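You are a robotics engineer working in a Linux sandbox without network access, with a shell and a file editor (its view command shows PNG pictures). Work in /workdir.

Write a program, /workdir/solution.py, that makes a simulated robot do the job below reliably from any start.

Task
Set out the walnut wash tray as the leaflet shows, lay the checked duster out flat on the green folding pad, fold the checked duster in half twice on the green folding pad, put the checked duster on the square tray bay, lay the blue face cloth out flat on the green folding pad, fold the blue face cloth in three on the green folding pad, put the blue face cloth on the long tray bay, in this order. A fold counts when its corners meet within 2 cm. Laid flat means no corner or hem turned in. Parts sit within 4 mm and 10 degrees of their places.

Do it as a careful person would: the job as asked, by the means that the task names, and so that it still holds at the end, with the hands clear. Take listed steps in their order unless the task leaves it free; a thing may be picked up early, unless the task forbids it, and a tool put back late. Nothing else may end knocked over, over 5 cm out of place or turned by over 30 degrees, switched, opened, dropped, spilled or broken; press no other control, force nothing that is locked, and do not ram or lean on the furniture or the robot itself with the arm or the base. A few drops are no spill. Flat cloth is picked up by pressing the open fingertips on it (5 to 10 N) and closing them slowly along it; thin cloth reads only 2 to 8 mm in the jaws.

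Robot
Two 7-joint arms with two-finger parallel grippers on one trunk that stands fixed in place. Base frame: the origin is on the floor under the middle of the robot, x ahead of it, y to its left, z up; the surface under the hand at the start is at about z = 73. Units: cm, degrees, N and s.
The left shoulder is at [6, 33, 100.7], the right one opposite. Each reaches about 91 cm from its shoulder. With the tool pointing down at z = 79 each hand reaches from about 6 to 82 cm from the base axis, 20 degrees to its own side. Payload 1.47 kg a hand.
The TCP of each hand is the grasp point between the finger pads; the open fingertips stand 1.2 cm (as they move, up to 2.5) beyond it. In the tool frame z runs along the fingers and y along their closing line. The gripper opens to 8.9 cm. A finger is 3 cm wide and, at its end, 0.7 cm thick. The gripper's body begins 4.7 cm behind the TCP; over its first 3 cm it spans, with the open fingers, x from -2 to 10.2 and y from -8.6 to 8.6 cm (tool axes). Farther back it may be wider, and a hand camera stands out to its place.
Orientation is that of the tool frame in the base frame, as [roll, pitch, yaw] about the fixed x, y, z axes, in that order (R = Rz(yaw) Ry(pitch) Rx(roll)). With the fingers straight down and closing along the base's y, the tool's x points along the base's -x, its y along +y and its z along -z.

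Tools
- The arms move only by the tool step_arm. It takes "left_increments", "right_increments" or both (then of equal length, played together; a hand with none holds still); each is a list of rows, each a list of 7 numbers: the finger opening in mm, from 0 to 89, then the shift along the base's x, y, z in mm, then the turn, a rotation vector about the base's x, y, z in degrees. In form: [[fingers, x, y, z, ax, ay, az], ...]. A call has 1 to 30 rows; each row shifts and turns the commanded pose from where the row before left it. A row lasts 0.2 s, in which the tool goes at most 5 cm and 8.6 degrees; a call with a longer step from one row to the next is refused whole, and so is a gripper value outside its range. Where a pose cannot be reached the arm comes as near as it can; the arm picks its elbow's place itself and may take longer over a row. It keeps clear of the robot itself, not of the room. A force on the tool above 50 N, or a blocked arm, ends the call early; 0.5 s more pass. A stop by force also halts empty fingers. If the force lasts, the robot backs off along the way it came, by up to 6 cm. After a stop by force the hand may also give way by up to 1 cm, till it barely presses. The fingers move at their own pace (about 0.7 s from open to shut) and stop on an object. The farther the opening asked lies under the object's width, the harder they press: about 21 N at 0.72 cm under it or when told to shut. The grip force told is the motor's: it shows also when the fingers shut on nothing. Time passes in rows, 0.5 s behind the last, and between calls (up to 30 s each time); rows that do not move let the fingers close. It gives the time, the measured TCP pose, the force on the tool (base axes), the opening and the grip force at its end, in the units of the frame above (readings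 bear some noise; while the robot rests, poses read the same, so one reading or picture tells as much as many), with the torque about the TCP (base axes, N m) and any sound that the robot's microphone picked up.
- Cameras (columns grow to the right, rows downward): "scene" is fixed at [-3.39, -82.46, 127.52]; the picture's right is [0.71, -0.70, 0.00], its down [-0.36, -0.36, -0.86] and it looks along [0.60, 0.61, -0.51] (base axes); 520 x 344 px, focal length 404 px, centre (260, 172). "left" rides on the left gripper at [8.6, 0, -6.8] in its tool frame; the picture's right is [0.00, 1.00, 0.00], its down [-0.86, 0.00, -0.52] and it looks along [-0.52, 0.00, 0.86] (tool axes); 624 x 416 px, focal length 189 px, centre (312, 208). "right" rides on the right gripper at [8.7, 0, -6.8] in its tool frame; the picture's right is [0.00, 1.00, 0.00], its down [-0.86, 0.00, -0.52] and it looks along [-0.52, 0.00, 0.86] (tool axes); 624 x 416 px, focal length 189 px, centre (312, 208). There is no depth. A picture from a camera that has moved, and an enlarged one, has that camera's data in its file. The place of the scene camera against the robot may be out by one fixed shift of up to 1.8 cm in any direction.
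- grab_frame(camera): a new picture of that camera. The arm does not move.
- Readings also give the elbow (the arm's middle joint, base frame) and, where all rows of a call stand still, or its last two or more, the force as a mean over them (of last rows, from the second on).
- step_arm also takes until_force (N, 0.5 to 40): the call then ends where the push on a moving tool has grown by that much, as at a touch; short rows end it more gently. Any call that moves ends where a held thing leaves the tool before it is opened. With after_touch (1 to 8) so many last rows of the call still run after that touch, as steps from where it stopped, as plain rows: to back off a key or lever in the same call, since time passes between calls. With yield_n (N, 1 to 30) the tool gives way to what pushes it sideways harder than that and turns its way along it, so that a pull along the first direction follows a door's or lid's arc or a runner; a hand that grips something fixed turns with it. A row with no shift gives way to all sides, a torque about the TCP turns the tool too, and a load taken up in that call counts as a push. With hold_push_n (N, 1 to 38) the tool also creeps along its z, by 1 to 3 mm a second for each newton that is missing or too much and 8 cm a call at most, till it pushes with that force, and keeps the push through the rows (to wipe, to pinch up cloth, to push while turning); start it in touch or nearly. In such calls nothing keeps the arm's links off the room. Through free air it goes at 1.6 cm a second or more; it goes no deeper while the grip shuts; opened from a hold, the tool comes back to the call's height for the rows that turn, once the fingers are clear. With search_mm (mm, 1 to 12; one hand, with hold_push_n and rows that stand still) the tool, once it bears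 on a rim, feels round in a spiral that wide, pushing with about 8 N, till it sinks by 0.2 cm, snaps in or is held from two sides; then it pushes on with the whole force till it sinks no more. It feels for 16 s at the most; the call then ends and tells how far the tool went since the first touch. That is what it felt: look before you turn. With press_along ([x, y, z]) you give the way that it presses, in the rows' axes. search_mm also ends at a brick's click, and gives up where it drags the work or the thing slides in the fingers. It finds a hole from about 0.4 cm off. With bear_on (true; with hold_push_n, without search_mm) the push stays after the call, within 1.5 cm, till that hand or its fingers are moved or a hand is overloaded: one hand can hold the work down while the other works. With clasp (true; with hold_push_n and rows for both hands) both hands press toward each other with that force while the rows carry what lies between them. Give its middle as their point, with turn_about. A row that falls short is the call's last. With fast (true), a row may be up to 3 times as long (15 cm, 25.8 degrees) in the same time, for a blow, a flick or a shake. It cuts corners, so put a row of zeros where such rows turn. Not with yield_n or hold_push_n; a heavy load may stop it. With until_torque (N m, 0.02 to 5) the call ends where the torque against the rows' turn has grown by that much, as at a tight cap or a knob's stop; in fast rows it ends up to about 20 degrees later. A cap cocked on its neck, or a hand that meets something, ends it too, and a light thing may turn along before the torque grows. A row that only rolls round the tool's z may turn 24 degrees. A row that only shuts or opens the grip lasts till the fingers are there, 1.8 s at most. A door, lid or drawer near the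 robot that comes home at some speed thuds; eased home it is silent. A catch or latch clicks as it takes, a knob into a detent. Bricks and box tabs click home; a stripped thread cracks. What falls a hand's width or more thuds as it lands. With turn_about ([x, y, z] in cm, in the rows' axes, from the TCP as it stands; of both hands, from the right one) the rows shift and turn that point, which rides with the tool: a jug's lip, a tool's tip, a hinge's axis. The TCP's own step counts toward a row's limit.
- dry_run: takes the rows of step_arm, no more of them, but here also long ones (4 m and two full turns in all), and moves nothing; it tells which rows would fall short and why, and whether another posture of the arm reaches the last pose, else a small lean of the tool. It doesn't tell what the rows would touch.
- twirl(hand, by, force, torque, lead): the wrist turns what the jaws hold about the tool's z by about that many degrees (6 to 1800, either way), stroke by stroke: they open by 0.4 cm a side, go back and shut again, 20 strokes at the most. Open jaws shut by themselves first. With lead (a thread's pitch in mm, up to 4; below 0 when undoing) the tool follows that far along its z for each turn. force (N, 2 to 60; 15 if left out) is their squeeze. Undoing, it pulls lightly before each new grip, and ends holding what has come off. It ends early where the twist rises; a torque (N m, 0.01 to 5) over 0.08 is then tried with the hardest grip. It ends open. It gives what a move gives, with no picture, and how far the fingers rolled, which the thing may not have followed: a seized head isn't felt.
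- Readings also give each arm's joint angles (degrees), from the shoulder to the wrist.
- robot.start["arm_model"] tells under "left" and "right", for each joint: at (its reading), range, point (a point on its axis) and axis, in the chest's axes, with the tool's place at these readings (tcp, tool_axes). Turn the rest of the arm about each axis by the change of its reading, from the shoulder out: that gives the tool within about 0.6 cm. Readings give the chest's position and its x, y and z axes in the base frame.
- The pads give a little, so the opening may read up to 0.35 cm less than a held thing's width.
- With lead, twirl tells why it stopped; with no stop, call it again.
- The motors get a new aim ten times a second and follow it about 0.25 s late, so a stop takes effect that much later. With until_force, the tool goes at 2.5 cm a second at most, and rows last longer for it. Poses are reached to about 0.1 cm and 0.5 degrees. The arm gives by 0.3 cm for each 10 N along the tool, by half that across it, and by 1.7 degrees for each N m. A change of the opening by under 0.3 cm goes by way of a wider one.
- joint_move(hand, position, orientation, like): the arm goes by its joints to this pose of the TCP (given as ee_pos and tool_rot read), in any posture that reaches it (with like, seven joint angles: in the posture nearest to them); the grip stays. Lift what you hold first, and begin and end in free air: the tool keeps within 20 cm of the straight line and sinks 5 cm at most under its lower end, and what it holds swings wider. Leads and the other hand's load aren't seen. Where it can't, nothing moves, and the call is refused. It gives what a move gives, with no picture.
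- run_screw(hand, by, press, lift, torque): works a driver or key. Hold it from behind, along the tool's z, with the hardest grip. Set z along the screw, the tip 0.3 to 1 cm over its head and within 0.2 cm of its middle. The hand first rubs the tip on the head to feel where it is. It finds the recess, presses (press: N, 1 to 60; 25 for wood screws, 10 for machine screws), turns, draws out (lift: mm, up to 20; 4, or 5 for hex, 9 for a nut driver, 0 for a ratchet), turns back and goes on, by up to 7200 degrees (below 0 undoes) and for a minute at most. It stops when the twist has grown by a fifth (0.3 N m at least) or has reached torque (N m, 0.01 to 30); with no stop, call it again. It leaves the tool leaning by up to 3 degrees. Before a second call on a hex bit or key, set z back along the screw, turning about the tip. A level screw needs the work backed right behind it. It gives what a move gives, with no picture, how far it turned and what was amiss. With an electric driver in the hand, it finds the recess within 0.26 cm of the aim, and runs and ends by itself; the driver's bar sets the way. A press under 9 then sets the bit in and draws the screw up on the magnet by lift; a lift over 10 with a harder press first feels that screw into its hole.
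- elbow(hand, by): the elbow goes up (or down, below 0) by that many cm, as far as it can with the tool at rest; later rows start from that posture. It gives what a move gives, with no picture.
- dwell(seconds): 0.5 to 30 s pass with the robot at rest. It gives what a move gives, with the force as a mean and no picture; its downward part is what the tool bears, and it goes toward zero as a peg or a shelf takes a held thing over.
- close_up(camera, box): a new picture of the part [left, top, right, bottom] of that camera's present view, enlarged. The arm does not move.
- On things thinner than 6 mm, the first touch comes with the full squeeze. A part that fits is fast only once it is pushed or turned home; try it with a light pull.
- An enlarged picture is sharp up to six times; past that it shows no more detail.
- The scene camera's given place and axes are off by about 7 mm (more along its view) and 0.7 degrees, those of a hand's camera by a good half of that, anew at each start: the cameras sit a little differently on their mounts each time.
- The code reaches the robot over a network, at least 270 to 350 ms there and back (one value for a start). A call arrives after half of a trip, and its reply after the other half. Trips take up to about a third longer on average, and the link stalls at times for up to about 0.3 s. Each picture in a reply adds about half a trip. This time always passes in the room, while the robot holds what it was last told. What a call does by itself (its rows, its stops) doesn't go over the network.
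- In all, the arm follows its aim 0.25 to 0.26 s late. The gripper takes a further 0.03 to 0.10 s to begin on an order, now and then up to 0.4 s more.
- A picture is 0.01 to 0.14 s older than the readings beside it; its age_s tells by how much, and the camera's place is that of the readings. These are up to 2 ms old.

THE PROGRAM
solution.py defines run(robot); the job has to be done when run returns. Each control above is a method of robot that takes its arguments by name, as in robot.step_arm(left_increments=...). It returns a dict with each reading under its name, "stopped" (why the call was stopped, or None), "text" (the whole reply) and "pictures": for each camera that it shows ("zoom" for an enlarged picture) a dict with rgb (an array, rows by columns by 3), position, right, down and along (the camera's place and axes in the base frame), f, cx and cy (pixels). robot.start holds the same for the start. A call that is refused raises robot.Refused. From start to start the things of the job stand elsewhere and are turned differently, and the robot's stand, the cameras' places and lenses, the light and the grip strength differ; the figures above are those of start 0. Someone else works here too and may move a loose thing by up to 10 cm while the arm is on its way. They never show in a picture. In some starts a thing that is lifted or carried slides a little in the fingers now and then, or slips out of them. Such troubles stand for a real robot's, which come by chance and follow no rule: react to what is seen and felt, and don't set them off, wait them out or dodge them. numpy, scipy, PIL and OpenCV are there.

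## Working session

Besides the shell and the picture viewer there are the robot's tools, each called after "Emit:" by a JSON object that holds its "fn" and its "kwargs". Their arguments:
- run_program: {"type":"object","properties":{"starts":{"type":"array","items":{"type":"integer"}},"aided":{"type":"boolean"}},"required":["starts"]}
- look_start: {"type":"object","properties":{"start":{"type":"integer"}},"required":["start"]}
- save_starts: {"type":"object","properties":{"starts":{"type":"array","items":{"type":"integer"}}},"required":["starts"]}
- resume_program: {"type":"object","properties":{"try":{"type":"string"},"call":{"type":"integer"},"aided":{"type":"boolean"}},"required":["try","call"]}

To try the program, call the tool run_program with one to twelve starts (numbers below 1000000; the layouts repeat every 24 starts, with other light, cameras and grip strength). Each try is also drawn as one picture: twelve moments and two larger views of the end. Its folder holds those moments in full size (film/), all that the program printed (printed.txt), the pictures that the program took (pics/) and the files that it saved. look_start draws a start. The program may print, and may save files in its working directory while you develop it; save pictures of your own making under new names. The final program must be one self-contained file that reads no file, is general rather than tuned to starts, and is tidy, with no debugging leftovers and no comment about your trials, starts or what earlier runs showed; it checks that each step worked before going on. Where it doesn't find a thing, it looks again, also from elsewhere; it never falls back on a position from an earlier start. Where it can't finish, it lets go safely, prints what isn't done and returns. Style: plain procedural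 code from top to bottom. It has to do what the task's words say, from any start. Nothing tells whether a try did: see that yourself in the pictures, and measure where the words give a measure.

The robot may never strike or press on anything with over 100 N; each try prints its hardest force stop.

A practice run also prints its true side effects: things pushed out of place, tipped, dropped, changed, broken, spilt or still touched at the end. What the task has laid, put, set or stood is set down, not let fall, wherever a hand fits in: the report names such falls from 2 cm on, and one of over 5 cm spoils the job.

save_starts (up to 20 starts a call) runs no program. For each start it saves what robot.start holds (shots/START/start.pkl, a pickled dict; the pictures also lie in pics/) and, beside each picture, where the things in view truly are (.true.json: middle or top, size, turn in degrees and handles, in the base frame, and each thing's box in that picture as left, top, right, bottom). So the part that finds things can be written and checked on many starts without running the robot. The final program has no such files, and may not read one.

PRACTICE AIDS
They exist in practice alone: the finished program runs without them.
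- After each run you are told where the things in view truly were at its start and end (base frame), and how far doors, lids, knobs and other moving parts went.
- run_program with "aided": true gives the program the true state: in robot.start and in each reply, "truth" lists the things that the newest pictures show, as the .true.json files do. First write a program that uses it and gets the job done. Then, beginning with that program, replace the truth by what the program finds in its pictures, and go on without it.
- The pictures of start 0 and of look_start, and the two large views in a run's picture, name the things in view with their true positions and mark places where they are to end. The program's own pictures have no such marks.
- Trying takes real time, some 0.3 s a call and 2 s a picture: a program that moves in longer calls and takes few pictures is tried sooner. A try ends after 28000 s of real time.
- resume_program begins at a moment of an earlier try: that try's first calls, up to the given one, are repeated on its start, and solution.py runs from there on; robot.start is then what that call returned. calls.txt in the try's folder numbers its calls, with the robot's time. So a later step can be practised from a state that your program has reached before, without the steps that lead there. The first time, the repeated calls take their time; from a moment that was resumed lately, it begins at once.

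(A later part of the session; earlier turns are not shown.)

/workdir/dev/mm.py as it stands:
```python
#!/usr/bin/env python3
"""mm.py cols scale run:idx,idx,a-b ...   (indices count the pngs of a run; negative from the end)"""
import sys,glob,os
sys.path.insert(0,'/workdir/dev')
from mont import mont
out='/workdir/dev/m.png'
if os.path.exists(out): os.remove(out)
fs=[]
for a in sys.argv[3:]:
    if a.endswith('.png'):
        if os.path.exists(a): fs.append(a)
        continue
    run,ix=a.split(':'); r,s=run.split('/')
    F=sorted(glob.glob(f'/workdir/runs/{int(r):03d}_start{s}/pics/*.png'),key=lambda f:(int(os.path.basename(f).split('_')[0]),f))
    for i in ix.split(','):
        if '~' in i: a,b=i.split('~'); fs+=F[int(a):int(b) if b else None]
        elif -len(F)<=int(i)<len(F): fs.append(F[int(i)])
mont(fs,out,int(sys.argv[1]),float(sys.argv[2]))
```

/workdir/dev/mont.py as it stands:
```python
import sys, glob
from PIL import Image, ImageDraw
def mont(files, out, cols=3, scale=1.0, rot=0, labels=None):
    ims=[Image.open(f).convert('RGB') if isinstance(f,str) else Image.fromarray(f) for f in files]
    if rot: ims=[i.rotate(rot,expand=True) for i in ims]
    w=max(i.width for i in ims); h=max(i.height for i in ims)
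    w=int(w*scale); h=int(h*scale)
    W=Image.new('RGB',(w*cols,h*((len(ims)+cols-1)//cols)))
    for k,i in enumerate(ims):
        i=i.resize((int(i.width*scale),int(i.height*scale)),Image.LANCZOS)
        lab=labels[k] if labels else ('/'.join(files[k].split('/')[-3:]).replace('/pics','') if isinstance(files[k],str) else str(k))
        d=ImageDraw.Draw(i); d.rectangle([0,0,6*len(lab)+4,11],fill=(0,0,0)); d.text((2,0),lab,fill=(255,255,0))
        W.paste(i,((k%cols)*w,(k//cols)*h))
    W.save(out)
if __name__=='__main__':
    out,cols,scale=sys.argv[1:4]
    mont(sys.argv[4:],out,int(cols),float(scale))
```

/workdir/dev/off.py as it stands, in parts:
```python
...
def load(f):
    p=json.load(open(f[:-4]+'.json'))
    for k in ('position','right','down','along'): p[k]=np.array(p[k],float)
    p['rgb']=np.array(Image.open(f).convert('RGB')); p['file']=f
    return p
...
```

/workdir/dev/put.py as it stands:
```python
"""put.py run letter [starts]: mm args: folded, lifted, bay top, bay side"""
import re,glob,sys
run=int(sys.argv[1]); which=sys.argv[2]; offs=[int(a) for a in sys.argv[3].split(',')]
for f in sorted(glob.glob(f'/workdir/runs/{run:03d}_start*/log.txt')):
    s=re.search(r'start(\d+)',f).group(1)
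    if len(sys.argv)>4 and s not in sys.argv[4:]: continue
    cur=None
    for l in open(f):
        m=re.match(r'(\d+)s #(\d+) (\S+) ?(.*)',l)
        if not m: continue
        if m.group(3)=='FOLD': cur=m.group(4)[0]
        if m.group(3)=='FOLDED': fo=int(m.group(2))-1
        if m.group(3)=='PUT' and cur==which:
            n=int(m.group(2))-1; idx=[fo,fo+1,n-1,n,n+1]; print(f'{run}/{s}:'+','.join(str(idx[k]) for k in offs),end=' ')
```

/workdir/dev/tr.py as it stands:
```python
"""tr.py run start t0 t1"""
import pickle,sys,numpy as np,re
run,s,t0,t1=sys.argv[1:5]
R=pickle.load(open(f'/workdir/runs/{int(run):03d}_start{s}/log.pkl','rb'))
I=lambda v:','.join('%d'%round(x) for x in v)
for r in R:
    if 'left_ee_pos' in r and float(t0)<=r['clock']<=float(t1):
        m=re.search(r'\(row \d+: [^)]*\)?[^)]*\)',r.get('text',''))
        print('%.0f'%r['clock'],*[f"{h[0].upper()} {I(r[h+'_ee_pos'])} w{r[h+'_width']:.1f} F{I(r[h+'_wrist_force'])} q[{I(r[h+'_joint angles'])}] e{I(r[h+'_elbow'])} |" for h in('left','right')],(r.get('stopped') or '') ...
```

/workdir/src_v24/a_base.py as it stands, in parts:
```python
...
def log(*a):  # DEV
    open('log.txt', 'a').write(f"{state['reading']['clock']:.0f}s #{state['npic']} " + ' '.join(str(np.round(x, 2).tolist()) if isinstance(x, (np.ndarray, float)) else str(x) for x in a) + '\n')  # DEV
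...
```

```bash
cd /workdir; python3 - <<'E'
import pickle,glob,numpy as np
st=pickle.load(open(glob.glob('shots/*/start.pkl')[0],'rb'))
print(st['arm_model']['right']['range'])
for f in sorted(glob.glob('runs/02[67]_start*/log.pkl')):
    R=pickle.load(open(f,'rb'))
    out=[]
    for r in R:
        if 'left_ee_pos' not in r: continue
        for h in('left','right'):
            j=r[h+'_joint angles']
            if j[3]>158 and r[h+'_ee_pos'][2]<78: out.append((round(r['clock']),h[0],np.round(r[h+'_ee_pos']).astype(int).tolist(),round(j[3]),(r['stopped'] or '')[:30]))
    print(f.split('/')[1],len(out),out[:4])
E
python3 dev/sm.py 27 9 | cut -c1-600; grep -n "stopped" runs/027_start9/log.txt | cut -c1-300
```

```text
[[-175.0, 175.0], [-116.0, 118.0], [-175.0, 175.0], [-3.0, 181.0], [-175.0, 175.0], [-95.0, 178.0], [-175.0, 175.0]]
026_start240 2 [(817, 'r', [37, -23, 76], 159, ''), (944, 'r', [37, -23, 76], 158, '')]
026_start241 0 []
026_start242 54 [(731, 'l', [27, 45, 76], 170, ''), (738, 'l', [27, 45, 76], 170, ''), (807, 'l', [33, 23, 77], 165, ''), (809, 'l', [33, 23, 77], 165, '')]
026_start243 12 [(688, 'r', [34, -22, 77], 165, ''), (818, 'r', [31, -18, 77], 166, ''), (822, 'r', [33, -18, 76], 162, ''), (837, 'r', [32, -18, 76], 164, '')]
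026_start244 14 [(670, 'l', [36, 24, 76], 162, ''), (676, 'l', [36, 24, 76], 162, ''), (722, 'l', [33, 14, 77], 159, ''), (722, 'r', [33, -17, 77], 158, '')]
026_start245 0 []
026_start246 13 [(646, 'l', [30, 32, 77], 169, ''), (663, 'l', [30, 32, 76], 169, ''), (714, 'r', [33, -23, 77], 169, ''), (822, 'r', [29, -18, 76], 169, '')]
026_start247 81 [(696, 'l', [31, 27, 77], 169, ''), (701, 'l', [32, 27, 76], 169, ''), (752, 'l', [34, 19, 77], 163, ''), (752, 'r', [33, -13, 77], 159, '')]
026_start250 33 [(816, 'l', [38, 41, 76], 159, ''), (822, 'l', [38, 41, 76], 158, ''), (874, 'l', [33, 24, 77], 165, ''), (876, 'l', [33, 24, 77], 165, '')]
026_start255 0 []
026_start256 64 [(700, 'l', [30, 32, 77], 169, ''), (705, 'l', [30, 32, 76], 170, ''), (706, 'l', [30, 32, 77], 169, ''), (710, 'l', [30, 32, 77], 169, '')]
026_start262 0 []
027_start10 37 [(129, 'l', [33, 23, 77], 165, ''), (131, 'l', [33, 23, 77], 165, ''), (133, 'l', [33, 23, 77], 165, ''), (136, 'l', [33, 23, 77], 165, '')]
027_start11 42 [(153, 'l', [33, 22, 77], 165, ''), (155, 'l', [33, 22, 77], 165, ''), (157, 'l', [33, 22, 77], 165, ''), (160, 'l', [33, 22, 77], 165, '')]
027_start12 0 []
027_start15 0 []
027_start2 23 [(134, 'l', [33, 23, 77], 165, ''), (136, 'l', [33, 23, 77], 165, ''), (138, 'l', [33, 23, 77], 165, ''), (141, 'l', [33, 23, 77], 165, '')]
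027_start22 0 []
027_start4 1 [(127, 'r', [34, -15, 77], 159, '')]
027_start5 17 [(126, 'l', [33, 12, 77], 159, ''), (126, 'r', [33, -15, 77], 160, ''), (128, 'l', [33, 12, 77], 159, ''), (131, 'l', [33, 12, 77], 159, '')]
027_start6 5 [(147, 'r', [33, -21, 77], 164, ''), (284, 'r', [33, -18, 77], 161, ''), (304, 'r', [29, -17, 76], 167, ''), (333, 'r', [31, -16, 76], 163, '')]
027_start7 14 [(173, 'l', [34, 17, 77], 160, ''), (175, 'l', [34, 17, 77], 160, ''), (177, 'l', [34, 17, 77], 160, ''), (180, 'l', [34, 17, 77], 160, '')]
027_start8 10 [(134, 'l', [34, 18, 77], 162, ''), (134, 'r', [34, -11, 77], 161, ''), (136, 'l', [34, 18, 77], 162, ''), (138, 'l', [34, 18, 77], 162, '')]
027_start9 5 [(128, 'r', [33, -20, 77], 164, ''), (264, 'r', [31, -18, 77], 166, ''), (268, 'r', [33, -18, 76], 162, 'stopped in row 17 (right hand)'), (269, 'r', [33, -18, 76], 162, '')]
9 !stopped in row 17 (right hand): 
33:268s #23 TROUBLE stopped in row 17 (right hand): the force on the tool passed its limit at 50 N (the readings are from after the stop); the commanded pose is now the measured one ^^^^^^^^^^^^^^^^^^^^^^^^^^^^^^^^^^^^^^^^^^^^^^^^^^|  File "solution.py", line 230, in move|    raise Trouble(stopped)|
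```

```bash
cd /workdir; python3 dev/tr.py 27 9 258 272 | cut -c1-330; python3 - <<'E'
import pickle
R=pickle.load(open('runs/027_start9/log.pkl','rb'))
for r in R:
    if 'clock' in r and 262<r['clock']<270: print(r['text'][:1500]); print('---')
E
```

```text
261 L 30,4,93 w4.5 F0,-1,0 q[11,-19,37,139,13,57,129] e0,31,130 | R 30,-18,93 w4.5 F0,0,0 q[18,-35,13,154,8,61,115] e-6,-36,128 |  
264 L 30,4,77 w4.5 F0,1,0 q[8,9,40,148,-13,25,150] e14,28,129 | R 31,-18,77 w4.5 F0,0,-1 q[15,-7,19,166,6,21,116] e7,-31,130 |  
268 L 32,4,76 w0.2 F0,1,1 q[9,12,36,146,-17,25,150] e16,28,128 | R 33,-18,76 w0.2 F-4,-1,12 q[12,-2,18,162,2,20,118] e10,-31,131 | stopped in row 17 (right hand): the forc 
269 L 32,4,76 w0.2 F1,0,0 q[9,12,36,146,-17,25,151] e16,28,128 | R 33,-18,76 w0.2 F-1,0,3 q[12,-2,18,162,2,20,118] e10,-31,130 |  
271 L 32,4,76 w3.5 F0,-1,0 q[9,12,36,146,-17,25,150] e16,28,128 | R 33,-18,76 w3.5 F-1,0,0 q[12,-2,18,162,2,20,118] e10,-31,130 |  
clock: 263.5
left_ee_pos: [30.2, 4.38, 76.57]
left_tool_rot: [-179.9, 0.0, 91.0]
left_wrist_force: [0.3, 0.7, -0.1]
left_wrist_torque: [-0.01, 0.04, -0.04]
left_width: 4.53
left_grasp_force: 0.1
left_joint angles: [8.1, 8.9, 39.7, 148.5, -13.2, 25.4, 150.4]
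left_elbow: [13.92, 28.5, 129.05]
right_ee_pos: [30.57, -17.66, 76.57]
right_tool_rot: [179.9, 0.1, -89.1]
right_wrist_force: [0.4, -0.4, -1.1]
right_wrist_torque: [0.0, 0.0, 0.01]
right_width: 4.46
right_grasp_force: 0.1
right_joint angles: [14.9, -7.0, 18.6, 165.5, 6.5, 21.3, 116.4]
right_elbow: [6.91, -31.24, 130.43]
left joints allow a turn about the tool's z of: [360.0, -30.0]
right joints allow a turn about the tool's z of: [60.0, -300.0]
chest position: [0.03, 0.0, 100.71]
chest axes: [[1.0, 0.0, -0.0002], [0.0, 1.0, 0.0001], [0.0002, -0.0001, 1.0]]
---
clock: 267.8
left_ee_pos: [32.29, 4.32, 75.95]
left_tool_rot: [-180.0, 0.1, 90.4]
left_wrist_force: [0.0, 0.7, 1.2]
left_wrist_torque: [0.06, 0.02, 0.01]
left_width: 0.23
left_grasp_force: 18.8
left_joint angles: [8.8, 12.5, 36.3, 145.5, -17.3, 25.3, 150.5]
left_elbow: [15.89, 28.46, 128.23]
right_ee_pos: [32.69, -17.56, 75.9]
right_tool_rot: [180.0, 0.1, -89.6]
right_wrist_force: [-4.4, -1.3, 12.3]
right_wrist_torque: [-0.09, 0.13, -0.02]
right_width: 0.24
right_grasp_force: 21.8
right_joint angles: [12.5, -1.9, 18.0, 162.0, 1.9, 19.8, 118.3]
right_elbow: [9.75, -30.64, 130.68]
left joints allow a turn about the tool's z of: [360.0, -30.0]
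right joints allow a turn about the tool's z of: [50.0, -290.0]
chest position: [0.0, 0.01, 100.71]
chest axes: [[1.0, 0.0, 0.0002], [0.0, 1.0, 0.0], [-0.0002, 0.0, 1.0]]
stops so far: 1, the hardest at 50 N
stopped in row 17 (right hand): the force on the tool passed its limit at 50 N (the readings are from after the stop); the commanded pose is now the measured one
---
clock: 268.9
left_ee_pos: [32.21, 4.3, 75.97]
left_tool_rot: [-180.0, 0.1, 90.4]
left_wrist_force: [0.7, 0.2, -0.1]
left_wrist_torque: [-0.01, -0.01, 0.01]
left_width: 0.23
left_grasp_force: 19.0
left_joint angles: [8.8, 12.4, 36.4, 145.6, -17.1, 25.3, 150.6]
left_elbow: [15.8, 28.07, 128.5]
right_ee_pos: [32.68, -17.56, 75.91]
right_tool_rot: [180.0, 0.1, -89.6]
right_wrist_force: [-0.7, -0.5, 2.9]
right_wrist_torque: [-0.05, 0.04, -0.03]
right_width: 0.24
right_grasp_force: 21.9
right_joint angles: [12.5, -2.0, 18.0, 162.0, 2.0, 19.9, 118.2]
right_elbow: [9.66, -30.65, 130.05]
left joints allow a turn about the tool's z of: [360.0, -30.0]
right joints allow a turn about the tool's z of: [50.0, -290.0]
chest position: [0.0, 0.01, 100.71]
chest axes: [[1.0, 0.0, 0.0001], [0.0, 1.0, 0.0], [-0.0001, 0.0, 1.0]]
stops so far: 1, the hardest at 50 N
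---
```

```bash
cd /workdir; ls pics | head; ls runs | head -30; ls runs/001*/pics | head -20; grep -n "leaflet" -r runs/026_start244/log.txt
```

```text
003_start0
004_start1
004_start1007
004_start2
004_start24
004_start25
004_start3
004_start4
004_start48
004_start5
004_start6
005_start1
006_start0
006_start1
006_start2
006_start3
006_start4
006_start5
007_start0
007_start1
007_start2
007_start3
007_start4
007_start5
007_start6
007_start7
008_start10
008_start11
008_start12
008_start13
5:59s #14 leaflet [[33.57, -26.99], [32.45, 17.01]]ls: cannot access 'runs/001*/pics': No such file or directory
```

```bash
cd /workdir; ls -la pics dev start0 start0/pics | head -120; ls runs/003_start0 runs/003_start0/pics | head -60
```

```text
dev:
total 15784
drwxr-xr-x  2 agent agent    4096 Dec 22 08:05 .
drwxr-xr-x 19 agent agent    4096 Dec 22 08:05 ..
-rw-r--r--  1 agent agent     849 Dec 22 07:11 apex.py
-rw-r--r--  1 agent agent     122 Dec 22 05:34 build.sh
-rw-r--r--  1 agent agent    2668 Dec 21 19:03 cal.py
-rw-r--r--  1 agent agent    1015 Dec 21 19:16 col.py
-rw-r--r--  1 agent agent    1047 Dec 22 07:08 corner.py
-rw-r--r--  1 agent agent     847 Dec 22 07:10 ears.py
-rw-r--r--  1 agent agent     470 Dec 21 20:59 ed.py
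-rw-r--r--  1 agent agent    1764 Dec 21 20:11 lay.py
-rw-r--r--  1 agent agent    3915 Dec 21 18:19 lib0.py
-rw-r--r--  1 agent agent   12658 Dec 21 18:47 lib1.py
-rw-r--r--  1 agent agent 1490293 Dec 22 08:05 m.png
-rw-r--r--  1 agent agent 1184762 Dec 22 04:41 m1.png
-rw-r--r--  1 agent agent  706763 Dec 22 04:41 m2.png
-rw-r--r--  1 agent agent 3490101 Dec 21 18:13 m_right0.png
-rw-r--r--  1 agent agent 3466268 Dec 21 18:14 m_right1.png
-rw-r--r--  1 agent agent 2886843 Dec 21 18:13 m_scene0.png
-rw-r--r--  1 agent agent 2758474 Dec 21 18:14 m_scene1.png
-rw-r--r--  1 agent agent     893 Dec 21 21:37 map.py
-rw-r--r--  1 agent agent     765 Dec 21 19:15 mm.py
-rw-r--r--  1 agent agent    5458 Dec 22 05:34 mock.py
-rw-r--r--  1 agent agent     945 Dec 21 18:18 mont.py
-rw-r--r--  1 agent agent     503 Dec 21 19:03 off.py
-rw-r--r--  1 agent agent    1038 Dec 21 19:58 pairs.py
-rw-r--r--  1 agent agent     458 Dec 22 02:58 pk.py
-rw-r--r--  1 agent agent     739 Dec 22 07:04 put.py
-rw-r--r--  1 agent agent    1064 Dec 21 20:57 r12.py
-rwxr-xr-x  1 agent agent     483 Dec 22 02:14 seq.sh
-rw-r--r--  1 agent agent     503 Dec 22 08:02 sl.py
-rw-r--r--  1 agent agent    1479 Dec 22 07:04 sm.py
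-rw-r--r--  1 agent agent     362 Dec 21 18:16 t1.py
-rw-r--r--  1 agent agent     802 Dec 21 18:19 t2.py
-rw-r--r--  1 agent agent    1340 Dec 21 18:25 t3.py
-rw-r--r--  1 agent agent    1699 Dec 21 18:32 t4.py
-rw-r--r--  1 agent agent    4354 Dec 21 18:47 t5.py
-rw-r--r--  1 agent agent    1388 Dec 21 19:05 t6.py
-rw-r--r--  1 agent agent     608 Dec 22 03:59 tr.py
-rw-r--r--  1 agent agent    2355 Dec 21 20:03 tray.py
-rw-r--r--  1 agent agent     887 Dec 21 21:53 undef.py
-rw-r--r--  1 agent agent     849 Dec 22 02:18 z.py
-rw-r--r--  1 agent agent    1417 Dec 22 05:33 zf.py

pics:
total 8
drwxr-xr-x  2 agent agent 4096 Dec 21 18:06 .
drwxr-xr-x 19 agent agent 4096 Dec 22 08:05 ..

start0:
total 12
drwxr-xr-x  3 agent agent 4096 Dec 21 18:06 .
drwxr-xr-x 19 agent agent 4096 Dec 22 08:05 ..
drwxr-xr-x  2 agent agent 4096 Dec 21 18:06 pics

start0/pics:
total 940
drwxr-xr-x 2 agent agent   4096 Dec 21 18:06 .
drwxr-xr-x 3 agent agent   4096 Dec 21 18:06 ..
-rw-r--r-- 1 agent agent    193 Jan  1  1970 000_left.json
-rw-r--r-- 1 agent agent 329601 Jan  1  1970 000_left.png
-rw-r--r-- 1 agent agent    193 Jan  1  1970 000_right.json
-rw-r--r-- 1 agent agent 344951 Jan  1  1970 000_right.png
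-rw-r--r-- 1 agent agent    197 Jan  1  1970 000_scene.json
-rw-r--r-- 1 agent agent 262000 Jan  1  1970 000_scene.png
runs/003_start0:
calls.txt
film
film.png
pics
printed.txt
solution.py

runs/003_start0/pics:
000_left.json
000_left.png
000_right.json
000_right.png
000_scene.json
000_scene.png
001_zoom.json
001_zoom.png
003_right.json
003_right.png
004_zoom.json
004_zoom.png
```

```bash
cd /workdir; python3 dev/mm.py 3 0.8 3/0:3~9 4/2:3~6
```

```text
(no output)
```

View /workdir/dev/m.png

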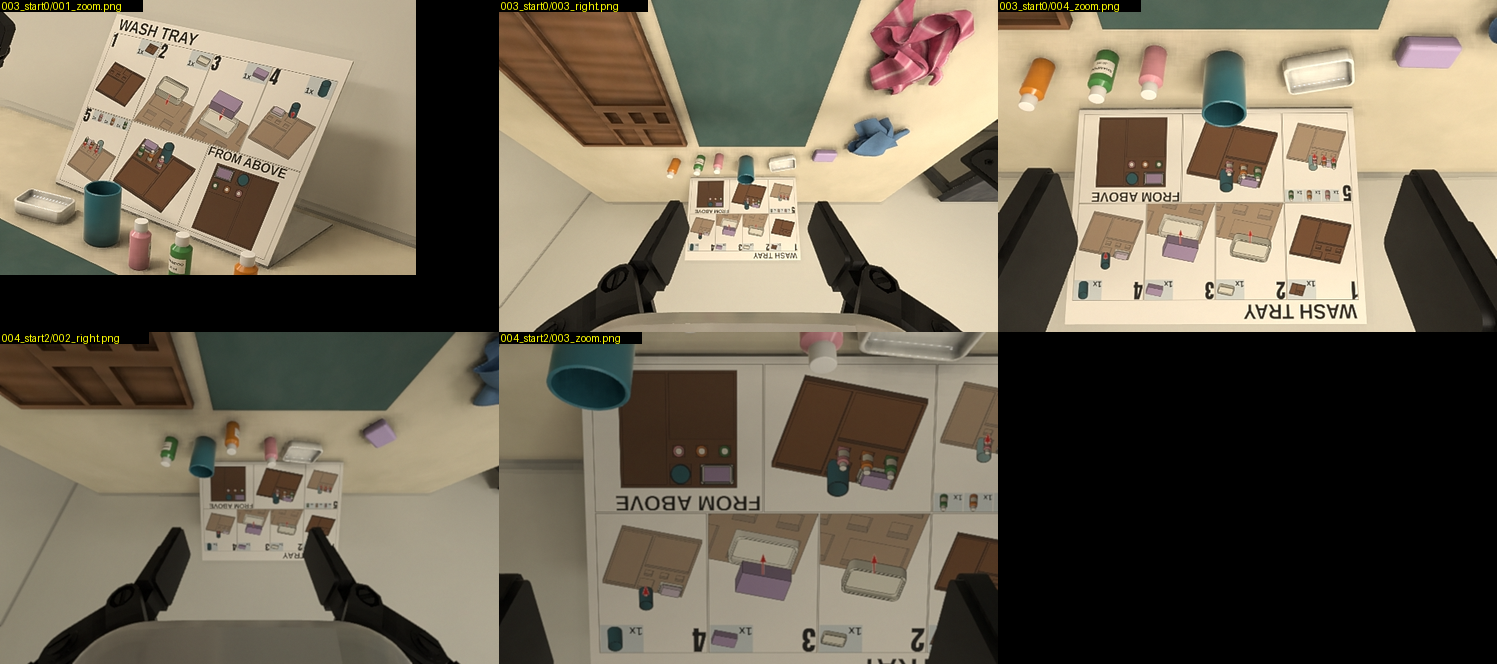

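```bash
cd /workdir; python3 dev/mm.py 3 0.9 $(python3 dev/put.py 26 b 3,4 240 246 262); grep -h "short of" runs/026_start*/log.txt; cat runs/026_start240/printed.txt | tail -30; cat dev/mock.py
```

```text
1702s #138 short of the bay 8.4 [6.25, -59.84] 2.2 4.9
1533s #123 short of the bay 0.0 [6.93, -56.01] 0.0 0.0
1830s #149 short of the bay 0.0 [6.91, -56.01] 0.0 0.0
1305s #114 short of the bay 1.2 [11.95, -55.97] 0.0 0.0
1588s #137 short of the bay 1.2 [11.94, -55.97] 0.0 0.0
2016s #165 short of the bay 1.2 [11.9, -55.98] 0.0 0.0
1212s #101 short of the bay 0.0 [6.99, -42.0] 0.0 0.0
1178s #104 short of the bay 0.0 [6.99, -56.0] 0.0 0.0
1619s #135 short of the bay 0.0 [6.98, -56.0] 0.0 0.0
2014s #159 short of the bay 0.0 [7.16, -31.96] 0.0 0.0
1541s #130 short of the bay 0.0 [6.29, -32.15] 0.0 0.0
1962s #140 short of the bay 0.0 [7.02, -32.0] 0.0 0.0
1274s #104 short of the bay 0.0 [6.98, -32.01] 0.0 0.0
1796s #142 short of the bay 0.0 [6.99, -32.0] 0.0 0.0
2028s #161 short of the bay 0.0 [7.0, -32.0] 0.0 0.0
1817s #149 short of the bay 0.0 [7.15, -31.97] 0.0 0.0
Not done: the blue face cloth sticks out of its bay
Stopped: the tray was not found - not done: the last check of the tray
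import sys,pickle,numpy as np,os,traceback
sys.path.insert(0,'/workdir'); os.chdir('/tmp')
import solution as s
from scipy.spatial.transform import Rotation as R
s.log=lambda *a:print("   ",*a) if "short of" in str(a[0]) and a[1] else 0; s.tell=lambda *a:0; s.tidy_posture=lambda *a:0; s.peek=s.view=lambda *a:0
class Robot:
    class Refused(Exception): pass
    def __init__(r):
        r.start=pickle.load(open('/workdir/shots/0/start.pkl','rb')); r.r={k:v for k,v in r.start.items() if k not in('pictures','truth')}; r.notes={}; r.t=0
    def note(r,k,v,worst=max):
        key=(r.tag,k); r.notes[key]=worst(r.notes.get(key,v),v)
    def step_arm(r,left_increments=None,right_increments=None,**o):
        rows={'left':left_increments,'right':right_increments}; n=len(left_increments or right_increments); assert 0<n<=30
        r.r=dict(r.r)
        for i in range(n):
            F={}
            for h in s.HANDS:
                if rows[h]:
                    w=np.array(rows[h][i]); assert np.isfinite(w).all() and np.linalg.norm(w[1:4])<=(150 if o.get('fast') else 50) and np.linalg.norm(w[4:])<=8.6
                    r.r[h+'_ee_pos']=(np.array(r.r[h+'_ee_pos'])+w[1:4]/10).tolist()
                    r.r[h+'_tool_rot']=(R.from_rotvec(w[4:],degrees=True)*R.from_euler('xyz',r.r[h+'_tool_rot'],degrees=True)).as_euler('xyz',degrees=True).tolist()
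                    r.r[h+'_width']=max(w[0]/10,0.2)
                M=R.from_euler('xyz',r.r[h+'_tool_rot'],degrees=True).as_matrix(); p=np.array(r.r[h+'_ee_pos']); F[h]=p,M
                f=M[:,2]; lean=s.unit(f[:2])*np.degrees(np.arccos(min(1,-f[2]))); T=R.from_rotvec([-lean[1],lean[0],0],degrees=True).as_matrix()@M@s.FINGERS_DOWN
                att=np.r_[s.nearest_turn(s.heading(T[:,0]),s.state['attitude'][h][0],360),lean]
                st=s.stretch(h,p,att)
                if st>63.2: r.note(h[0]+'far',round(st,1))
                if st<18.3: r.note(h[0]+'near',round(st,1),min)
                d=abs(s.nearest_turn(att[0]-s.bearing(h,p)-180,0,360))
                if d>170: r.note(h[0]+'wrist',round(d))
                if r.pts is not None:
                    c=s.clearance(p,att,r.r[h+'_width'],r.pts)
                    if c<1.0: r.note(h[0]+'clear',round(c,1),min)
                low=min((p+M@[x,y,z])[2] for x,y,z in ((11,2.5,-6.6),(11,-2.5,-6.6),(-6,2,-8.3),(-6,-2,-8.3),(0,6.5,-3.7),(0,-6.5,-3.7)))
                if low<74.7: r.note(h[0]+'low',round(low,1),min)
                if np.linalg.norm(lean)>48 and p[2]<80: r.note(h[0]+'lean',round(np.linalg.norm(lean)))
                F[h]=p,M,att
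            pl,Ml,_=F['left']; G=np.array([pl+Ml@[x,y,z] for x,y,z in [(x,y,z) for x in(-6,0,11) for y in(-2,2) for z in(-8.3,-12)]+[(x,y,z) for x in(-3.3,3.3) for y in(-5.3,0,5.3) for z in (-4.7,-12,-20)]])
            c=s.clearance(F['right'][0],F['right'][2],r.r['right_width'],G)
            if c<2.5: r.note('hands',(round(float(c),1),F['left'][0].round().tolist(),F['left'][2].round().tolist(),F['right'][0].round().tolist(),F['right'][2].round().tolist()),min)
        r.t+=0.2*n+0.9
        return dict(r.r,text='ok',stopped=None,pictures={})
def rect(c,a,b,turn=0):
    return s.placed(np.r_[c,turn],s.rectangle(-a/2,a/2,-b/2,b/2,0.1)[0])
for P in ((50.5,-11.5),(45.5,-6.5),(40.5,-6.5),(50.5,-1.5),(40.5,8.5),(45.5,3.5),(50.5,8.5)):
    r=Robot(); r.tag='start'; r.pts=None; s.begin(r); P=np.array(P); S=s.state
    S.update(pad=np.r_[P,0],tray=np.r_[P+[0,-36],0],heaps=[],leaflet=np.array([P+[31,-25],P+[31,20]]),flip={'left':0,'right':0})
    S['parts']={k:np.r_[P+[0,-36]+v.place,90] for k,v in s.PARTS.items()}
    s.move({h:s.park(h) for h in s.HANDS}); r.notes={}; r.pts=s.obstacles('tray'); W=s.work_place(); D,B=s.DUSTER,s.FACE_CLOTH
    s.close_up=lambda *a:None; s.picture=lambda h:None
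    def low(h,c,d):
        top=s.place(s.OTHER[h]); s.move({h:s.goal(top+[0,8*s.SIDE[h],-33],s.OUTWARD[h],s.inward(h,70),0)}); return 36
    s.take_lowest_point=low
    def do(tag,f,*a):
        o=s.outline; s.outline=lambda *a:None; s.look_at(D,P); s.outline=o
        r.tag=tag; t=r.t
        try: f(*a)
        except Exception: print(tag,traceback.format_exc()[-400:])
        r.tag='look'; s.move({h:s.goal(s.at(s.place(h),max(s.place(h)[2],84))) for h in s.HANDS})
    e=np.array([max(P[0]-12,33),P[1]]); tri=np.array([e+[0,-18],e+[18,0],e+[0,18]])
    s.outline=lambda *a: np.vstack([np.linspace(p,q,int(10*s.norm(q-p)),endpoint=False) for p,q in zip(tri,np.roll(tri,-1,0))])
    do('heap',s.lay_from_heap,D,rect(P+[-8,26],14,15,20))
    for k in range(4):
        L=rect(W,27,27,8); do('relay%d'%k,s.lay_again,D,L,*s.hems(s.quadrangle(L))[k],(1,-1)[k//2])
    for k in(1,-1): do('drag%d'%k,s.draw_smooth,D,rect(W-[3*k,0],27,27,3),k*s.AHEAD)
    S.update(zflip=180)
    s.cloth_end=lambda h,c,start,ahead:start+9*ahead
    do('book',s.fold_in_four,D,rect(W,28,28,3))
    for k,v in enumerate(((2.5,0.5,0),(3.0,0.7,0))):
        S['sled']=v; do('sled%d'%k,s.draw_into_square_bay,D,rect(np.array([max(P[0]-4,42)-1,P[1]+2]),14,14))
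    do('Z',s.fold_in_three,B,rect(W,26,26,3))
    S['sling']=(4.2,0.2,9,0.9,0); do('slingS',s.sling_into_long_bay,B,rect(W+[2,5.5*(1 if P[1]<0 else -1)],25,8))
    for k,L in enumerate((rect(P+[-6.2,-29.7],14,14),rect(P+[0,-45],25,8))): do('redo%d'%k,s.pick_up_heap,L)
    do('anyhow',s.put_down_anyhow)
    T={}
    for (t,k),v in r.notes.items(): T.setdefault(t,[]).append(f'{k}={v}')
    for t,v in T.items(): print('  ',t,*v)
```

View /workdir/dev/m.png

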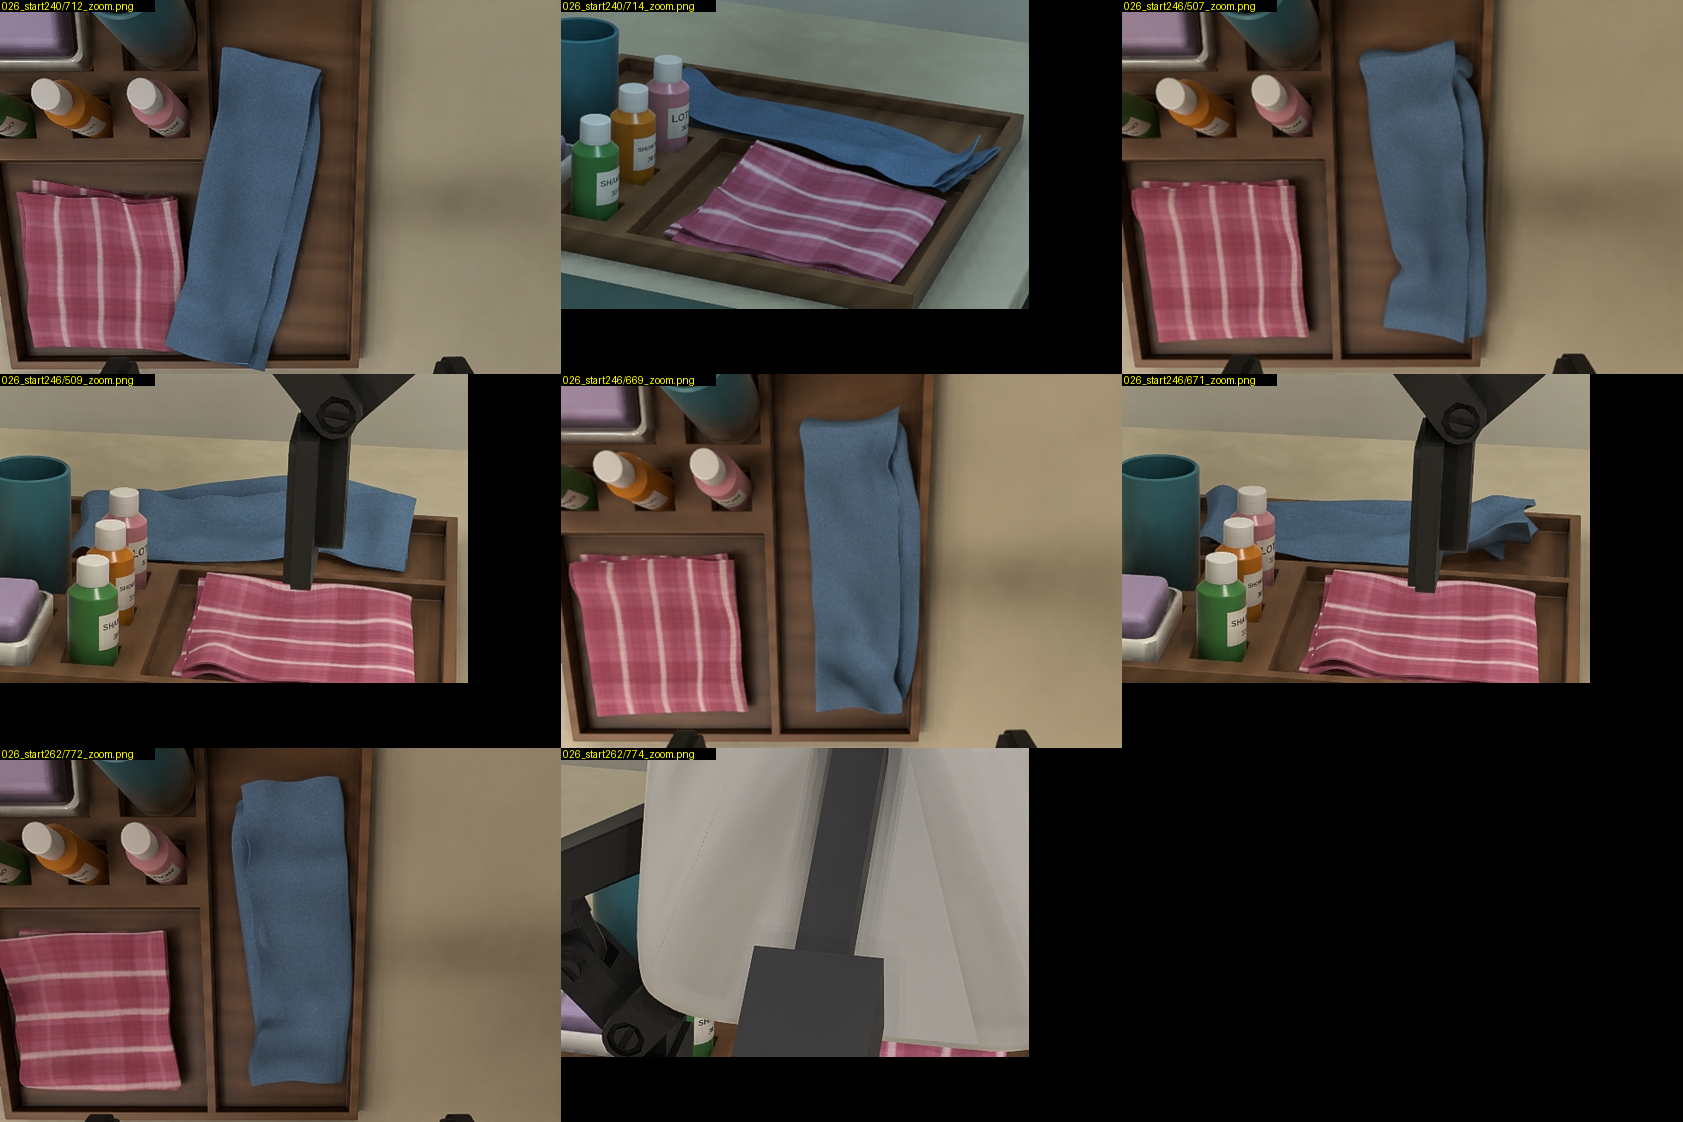

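```bash
cd /workdir; for d in runs/026_start*; do grep -B3 " PUT " $d/log.txt | grep -E "LOOK" | sed -E "s|^|$(basename $d) |" | cut -c1-230; done; grep -h " tray " runs/026_start*/log.txt | awk 'NR%12==1' | head; grep -h "mount" runs/026_start24[0-4]/log.txt | cut -c1-200
```

```text
026_start240 1049s #87 LOOK area 197 sides [14.0, 13.5, 14.3, 14.5] gaps [0.1, 0.2, 0.2, 0.8] mid [-6.5, -29.1] K [(0, -22, 115, 2.8), (-14, -22, 90, 0.3), (-13, -36, 90, 0.5), (1, -36, 89, 0.7), (1, -24, 143, 4.0)]
026_start240 1748s #140 LOOK area 229 sides [25.7, 8.6, 26.0, 9.3] gaps [0.6, 1.2, 0.1, 0.5] mid [-2.6, -42.0] K [(-14, -34, 94, 1.2), (-16, -43, 91, 0.4), (9, -48, 101, 1.3), (11, -40, 83, 0.9)]
026_start241 975s #80 LOOK area 193 sides [13.6, 13.9, 14.1, 14.0] gaps [0.0, 0.1, 0.4, 0.3] mid [-6.3, -29.0] K [(1, -22, 97, 1.5), (-13, -22, 92, 0.5), (-13, -36, 89, 0.4), (0, -36, 89, 0.4)]
026_start241 1578s #125 LOOK area 192 sides [9.1, 24.3, 7.9, 22.3] gaps [0.0, 1.7, 0.6, 0.4] mid [-0.3, -46.3] K [(11, -42, 104, 1.3), (-11, -42, 85, 1.0), (-12, -50, 93, 1.4), (12, -48, 81, 1.9)]
026_start241 1876s #151 LOOK area 208 sides [8.5, 25.1, 9.3, 23.5] gaps [0.0, 0.9, 1.5, 0.6] mid [-0.2, -46.4] K [(12, -41, 92, 0.8), (-12, -42, 78, 1.3), (-12, -51, 99, 2.0), (12, -48, 101, 1.0)]
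026_start243 970s #85 LOOK area 191 sides [13.8, 13.5, 14.0, 14.0] gaps [0.2, 0.1, 0.1, 0.2] mid [-6.4, -29.3] K [(0, -22, 92, 0.7), (-14, -23, 89, 0.7), (-13, -37, 85, 0.7), (1, -36, 86, 0.7)]
026_start243 1348s #116 LOOK area 173 sides [25.0, 10.8, 21.8, 4.9] gaps [0.8, 3.2, 0.1, 0.1] mid [-1.5, -45.5] K [(10, -47, 126, 3.9), (9, -40, 98, 1.2), (-10, -39, 88, 0.8), (-13, -46, 101, 2.5), (9, -49, 140, 3.8)]
026_start243 1632s #139 LOOK area 195 sides [9.2, 24.4, 7.5, 23.5] gaps [0.2, 1.9, 0.0, 1.5] mid [-1.1, -44.8] K [(11, -42, 111, 1.8), (-12, -40, 83, 2.4), (-13, -49, 111, 2.2), (11, -47, 88, 0.8)]
026_start243 2060s #167 LOOK area 180 sides [7.6, 23.7, 8.4, 21.9] gaps [0.1, 2.0, 1.2, 0.1] mid [-1.9, -45.5] K [(9, -40, 98, 1.4), (-13, -40, 78, 1.2), (-14, -49, 96, 1.8), (10, -47, 78, 1.7)]
026_start244 1007s #81 LOOK area 195 sides [14.1, 13.6, 14.1, 14.2] gaps [0.1, 0.1, 0.0, 0.4] mid [-6.3, -29.1] K [(0, -22, 98, 1.1), (-13, -22, 87, 0.7), (-13, -36, 89, 0.5), (1, -36, 86, 0.8)]
026_start244 1255s #103 LOOK area 196 sides [8.3, 24.7, 7.9, 23.6] gaps [0.0, 1.2, 0.6, 0.5] mid [-0.6, -46.0] K [(11, -42, 130, 4.4), (10, -40, 98, 2.1), (-12, -41, 80, 1.6), (-13, -50, 96, 2.0), (12, -48, 95, 1.0)]
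026_start246 943s #81 LOOK area 197 sides [14.0, 13.7, 14.3, 14.2] gaps [0.1, 0.1, 0.2, 0.6] mid [-6.2, -29.3] K [(0, -22, 90, 1.8), (-14, -22, 88, 0.5), (-13, -36, 90, 0.3), (1, -36, 86, 1.5)]
026_start246 1226s #106 LOOK area 198 sides [7.9, 24.9, 9.1, 22.8] gaps [0.0, 1.1, 1.5, 0.1] mid [-1.0, -47.3] K [(11, -41, 73, 2.3), (-12, -43, 85, 0.8), (-13, -50, 127, 4.4), (-13, -52, 102, 2.4), (10, -50, 151, 5.8), (11, -48, 
026_start246 1665s #137 LOOK area 208 sides [8.9, 24.6, 8.8, 23.3] gaps [0.3, 1.5, 1.3, 0.0] mid [-0.9, -46.7] K [(12, -49, 97, 1.5), (11, -41, 78, 1.5), (-13, -42, 80, 1.0), (-13, -50, 94, 1.3)]
026_start247 1359s #104 LOOK area 195 sides [14.4, 13.6, 13.9, 14.1] gaps [0.3, 0.2, 0.6, 0.1] mid [-7.1, -29.5] K [(-1, -21, 88, 0.4), (-15, -23, 85, 1.0), (-13, -38, 87, 0.6), (1, -35, 101, 1.2)]
026_start247 2056s #161 LOOK area 199 sides [8.4, 26.4, 7.9, 23.6] gaps [0.1, 1.3, 0.1, 0.4] mid [-0.5, -45.7] K [(11, -41, 92, 0.9), (-13, -42, 95, 1.7), (-13, -50, 89, 1.2), (13, -49, 89, 2.3)]
026_start250 1034s #89 LOOK area 196 sides [13.7, 13.9, 14.3, 14.2] gaps [0.3, 0.2, 0.1, 0.9] mid [-4.5, -28.7] K [(-11, -21, 110, 2.0), (-12, -35, 83, 1.9), (2, -36, 90, 0.5), (3, -22, 89, 0.5)]
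026_start250 1582s #132 LOOK area 188 sides [25.0, 7.0, 23.7, 8.4] gaps [1.1, 0.8, 0.4, 0.0] mid [1.3, -45.6] K [(14, -41, 72, 2.3), (-10, -40, 77, 2.3), (-11, -49, 92, 0.7), (14, -48, 83, 1.4)]
026_start255 1038s #84 LOOK area 194 sides [14.1, 13.3, 14.0, 14.4] gaps [0.8, 0.1, 0.2, 0.1] mid [-6.3, -29.3] K [(1, -22, 88, 0.5), (-13, -22, 109, 2.7), (-13, -37, 89, 0.7), (1, -36, 92, 0.5)]
026_start255 2004s #142 LOOK area 211 sides [8.1, 25.2, 9.6, 23.6] gaps [0.1, 1.0, 0.8, 0.5] mid [-0.5, -46.0] K [(11, -42, 104, 2.0), (-11, -41, 126, 4.0), (-13, -42, 102, 2.4), (-13, -49, 92, 1.0), (12, -50, 85, 0.8)]
026_start256 1087s #87 LOOK area 198 sides [14.4, 13.8, 14.1, 14.1] gaps [0.5, 0.4, 0.2, 1.0] mid [-6.1, -28.9] K [(1, -23, 127, 3.8), (0, -22, 117, 2.9), (-13, -22, 95, 0.9), (-13, -36, 90, 0.9), (1, -36, 84, 0.8)]
026_start256 1318s #106 LOOK area 203 sides [9.3, 24.3, 8.3, 22.7] gaps [0.2, 1.2, 0.8, 0.1] mid [0.1, -45.6] K [(12, -40, 73, 2.1), (-11, -41, 78, 1.8), (-12, -50, 91, 0.7), (12, -48, 84, 2.1)]
026_start256 1839s #144 LOOK area 203 sides [22.4, 7.7, 22.9, 10.8] gaps [0.8, 0.8, 0.3, 1.2] mid [-1.1, -45.2] K [(10, -41, 79, 2.7), (-13, -41, 87, 2.8), (-12, -49, 93, 0.8), (10, -49, 95, 2.2)]
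026_start256 2071s #163 LOOK area 266 sides [10.9, 25.1, 16.5, 18.7] gaps [0.3, 1.6, 3.5, 1.4] mid [-0.6, -44.0] K [(11, -43, 134, 5.8), (4, -36, 116, 2.7), (-13, -39, 74, 2.2), (-11, -47, 143, 4.5), (-10, -49, 134, 3.9), (11, -48
026_start262 1524s #123 LOOK area 192 sides [14.2, 13.5, 13.8, 14.0] gaps [0.5, 0.3, 0.0, 0.5] mid [-6.3, -29.1] K [(0, -22, 100, 1.6), (-13, -22, 98, 1.0), (-13, -36, 87, 1.0), (1, -36, 82, 0.8)]
026_start262 1858s #151 LOOK area 204 sides [8.0, 24.3, 9.2, 23.9] gaps [0.2, 0.9, 0.6, 1.3] mid [-0.2, -46.2] K [(12, -42, 108, 1.9), (-13, -42, 75, 2.1), (-12, -50, 91, 0.7), (12, -49, 88, 1.1)]
52s #11 tray [50.34, -47.5, 0.15] 379 0.69
1756s #142 tray [50.34, -47.5, 0.22] 156 0.67
1530s #122 tray [50.4, -37.3, -0.03] 214 0.66
608s #63 tray [40.39, -27.58, -0.08] 106 0.59
1303s #113 tray [45.57, -42.5, 0.08] 228 0.7
2095s #180 tray [45.62, -42.49, 0.15] 91 0.63
1212s #101 tray [45.63, -37.42, -0.02] 79 0.61
332s #35 tray [40.53, -42.56, 0.09] 101 0.71
51s #11 tray [45.45, -32.64, 0.17] 397 0.68
2064s #163 tray [45.42, -32.68, 0.24] 222 0.76
24s #7 mount [0.18, 0.17, 1.29, -0.23, -0.06, 0.03, -0.68, 50.45, -11.5, 0.12, 73.16] [158, 110, 129] 0.01
42s #10 mount [-0.07, -0.14, -0.29, 0.08, -0.26, 0.1, -0.4, 50.38, -11.53, 0.12, 73.13] [157, 113, 127] 0.01
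23s #7 mount [0.27, 0.14, -0.02, 0.0, 0.25, 0.38, -0.34, 50.46, -1.48, -0.1, 73.27] [156, 110, 126] 0.01
40s #10 mount [-0.62, 0.08, -0.53, 0.2, 0.53, 0.13, -0.71, 50.41, -1.34, -0.06, 73.02] [154, 114, 128] 0.01
26s #7 mount [0.26, -0.15, -0.04, -0.31, 0.08, -0.17, -0.43, 40.5, 8.46, -0.1, 73.2] [160, 112, 126] 0.01
43s #10 mount [0.1, 0.36, 0.25, -0.15, -0.22, 0.22, -0.24, 40.43, 8.32, -0.19, 73.13] [156, 110, 126] 0.01
26s #7 mount [0.18, -0.09, -0.03, 0.35, 0.21, -0.02, -0.8, 45.5, -6.44, 0.07, 73.18] [135, 88, 111] 0.01
44s #10 mount [0.2, 0.28, 1.14, -0.28, -0.11, -0.05, -0.19, 45.62, -6.52, 0.08, 73.11] [136, 86, 103] 0.01
26s #7 mount [0.33, 0.21, 0.31, 0.48, 0.67, 0.24, -0.63, 45.54, -1.51, -0.05, 73.2] [158, 110, 125] 0.02
43s #10 mount [0.22, -0.08, -0.49, -0.37, 0.4, 0.1, -0.69, 45.67, -1.51, -0.04, 73.14] [157, 112, 129] 0.01
```

```bash
cd /workdir; ls runs/026_start250 runs/026_start250/film; python3 -c "
from PIL import Image
im=Image.open('runs/026_start250/film.png'); print(im.size)"; grep -h " tray " runs/026_start250/log.txt | sed -n '1p;$p'
```

```text
runs/026_start250:
calls.txt
film
film.png
log.pkl
log.txt
pics
printed.txt
solution.py

runs/026_start250/film:
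00_0s.png
01_58s.png
02_112s.png
03_191s.png
04_300s.png
05_471s.png
06_755s.png
07_933s.png
08_1155s.png
09_1440s.png
10_1774s.png
11_2111s.png
(1280, 1000)
49s #11 tray [45.23, -27.43, 0.16] 369 0.64
1592s #135 tray [46.88, -27.16, -1.23] 77 0.08
```

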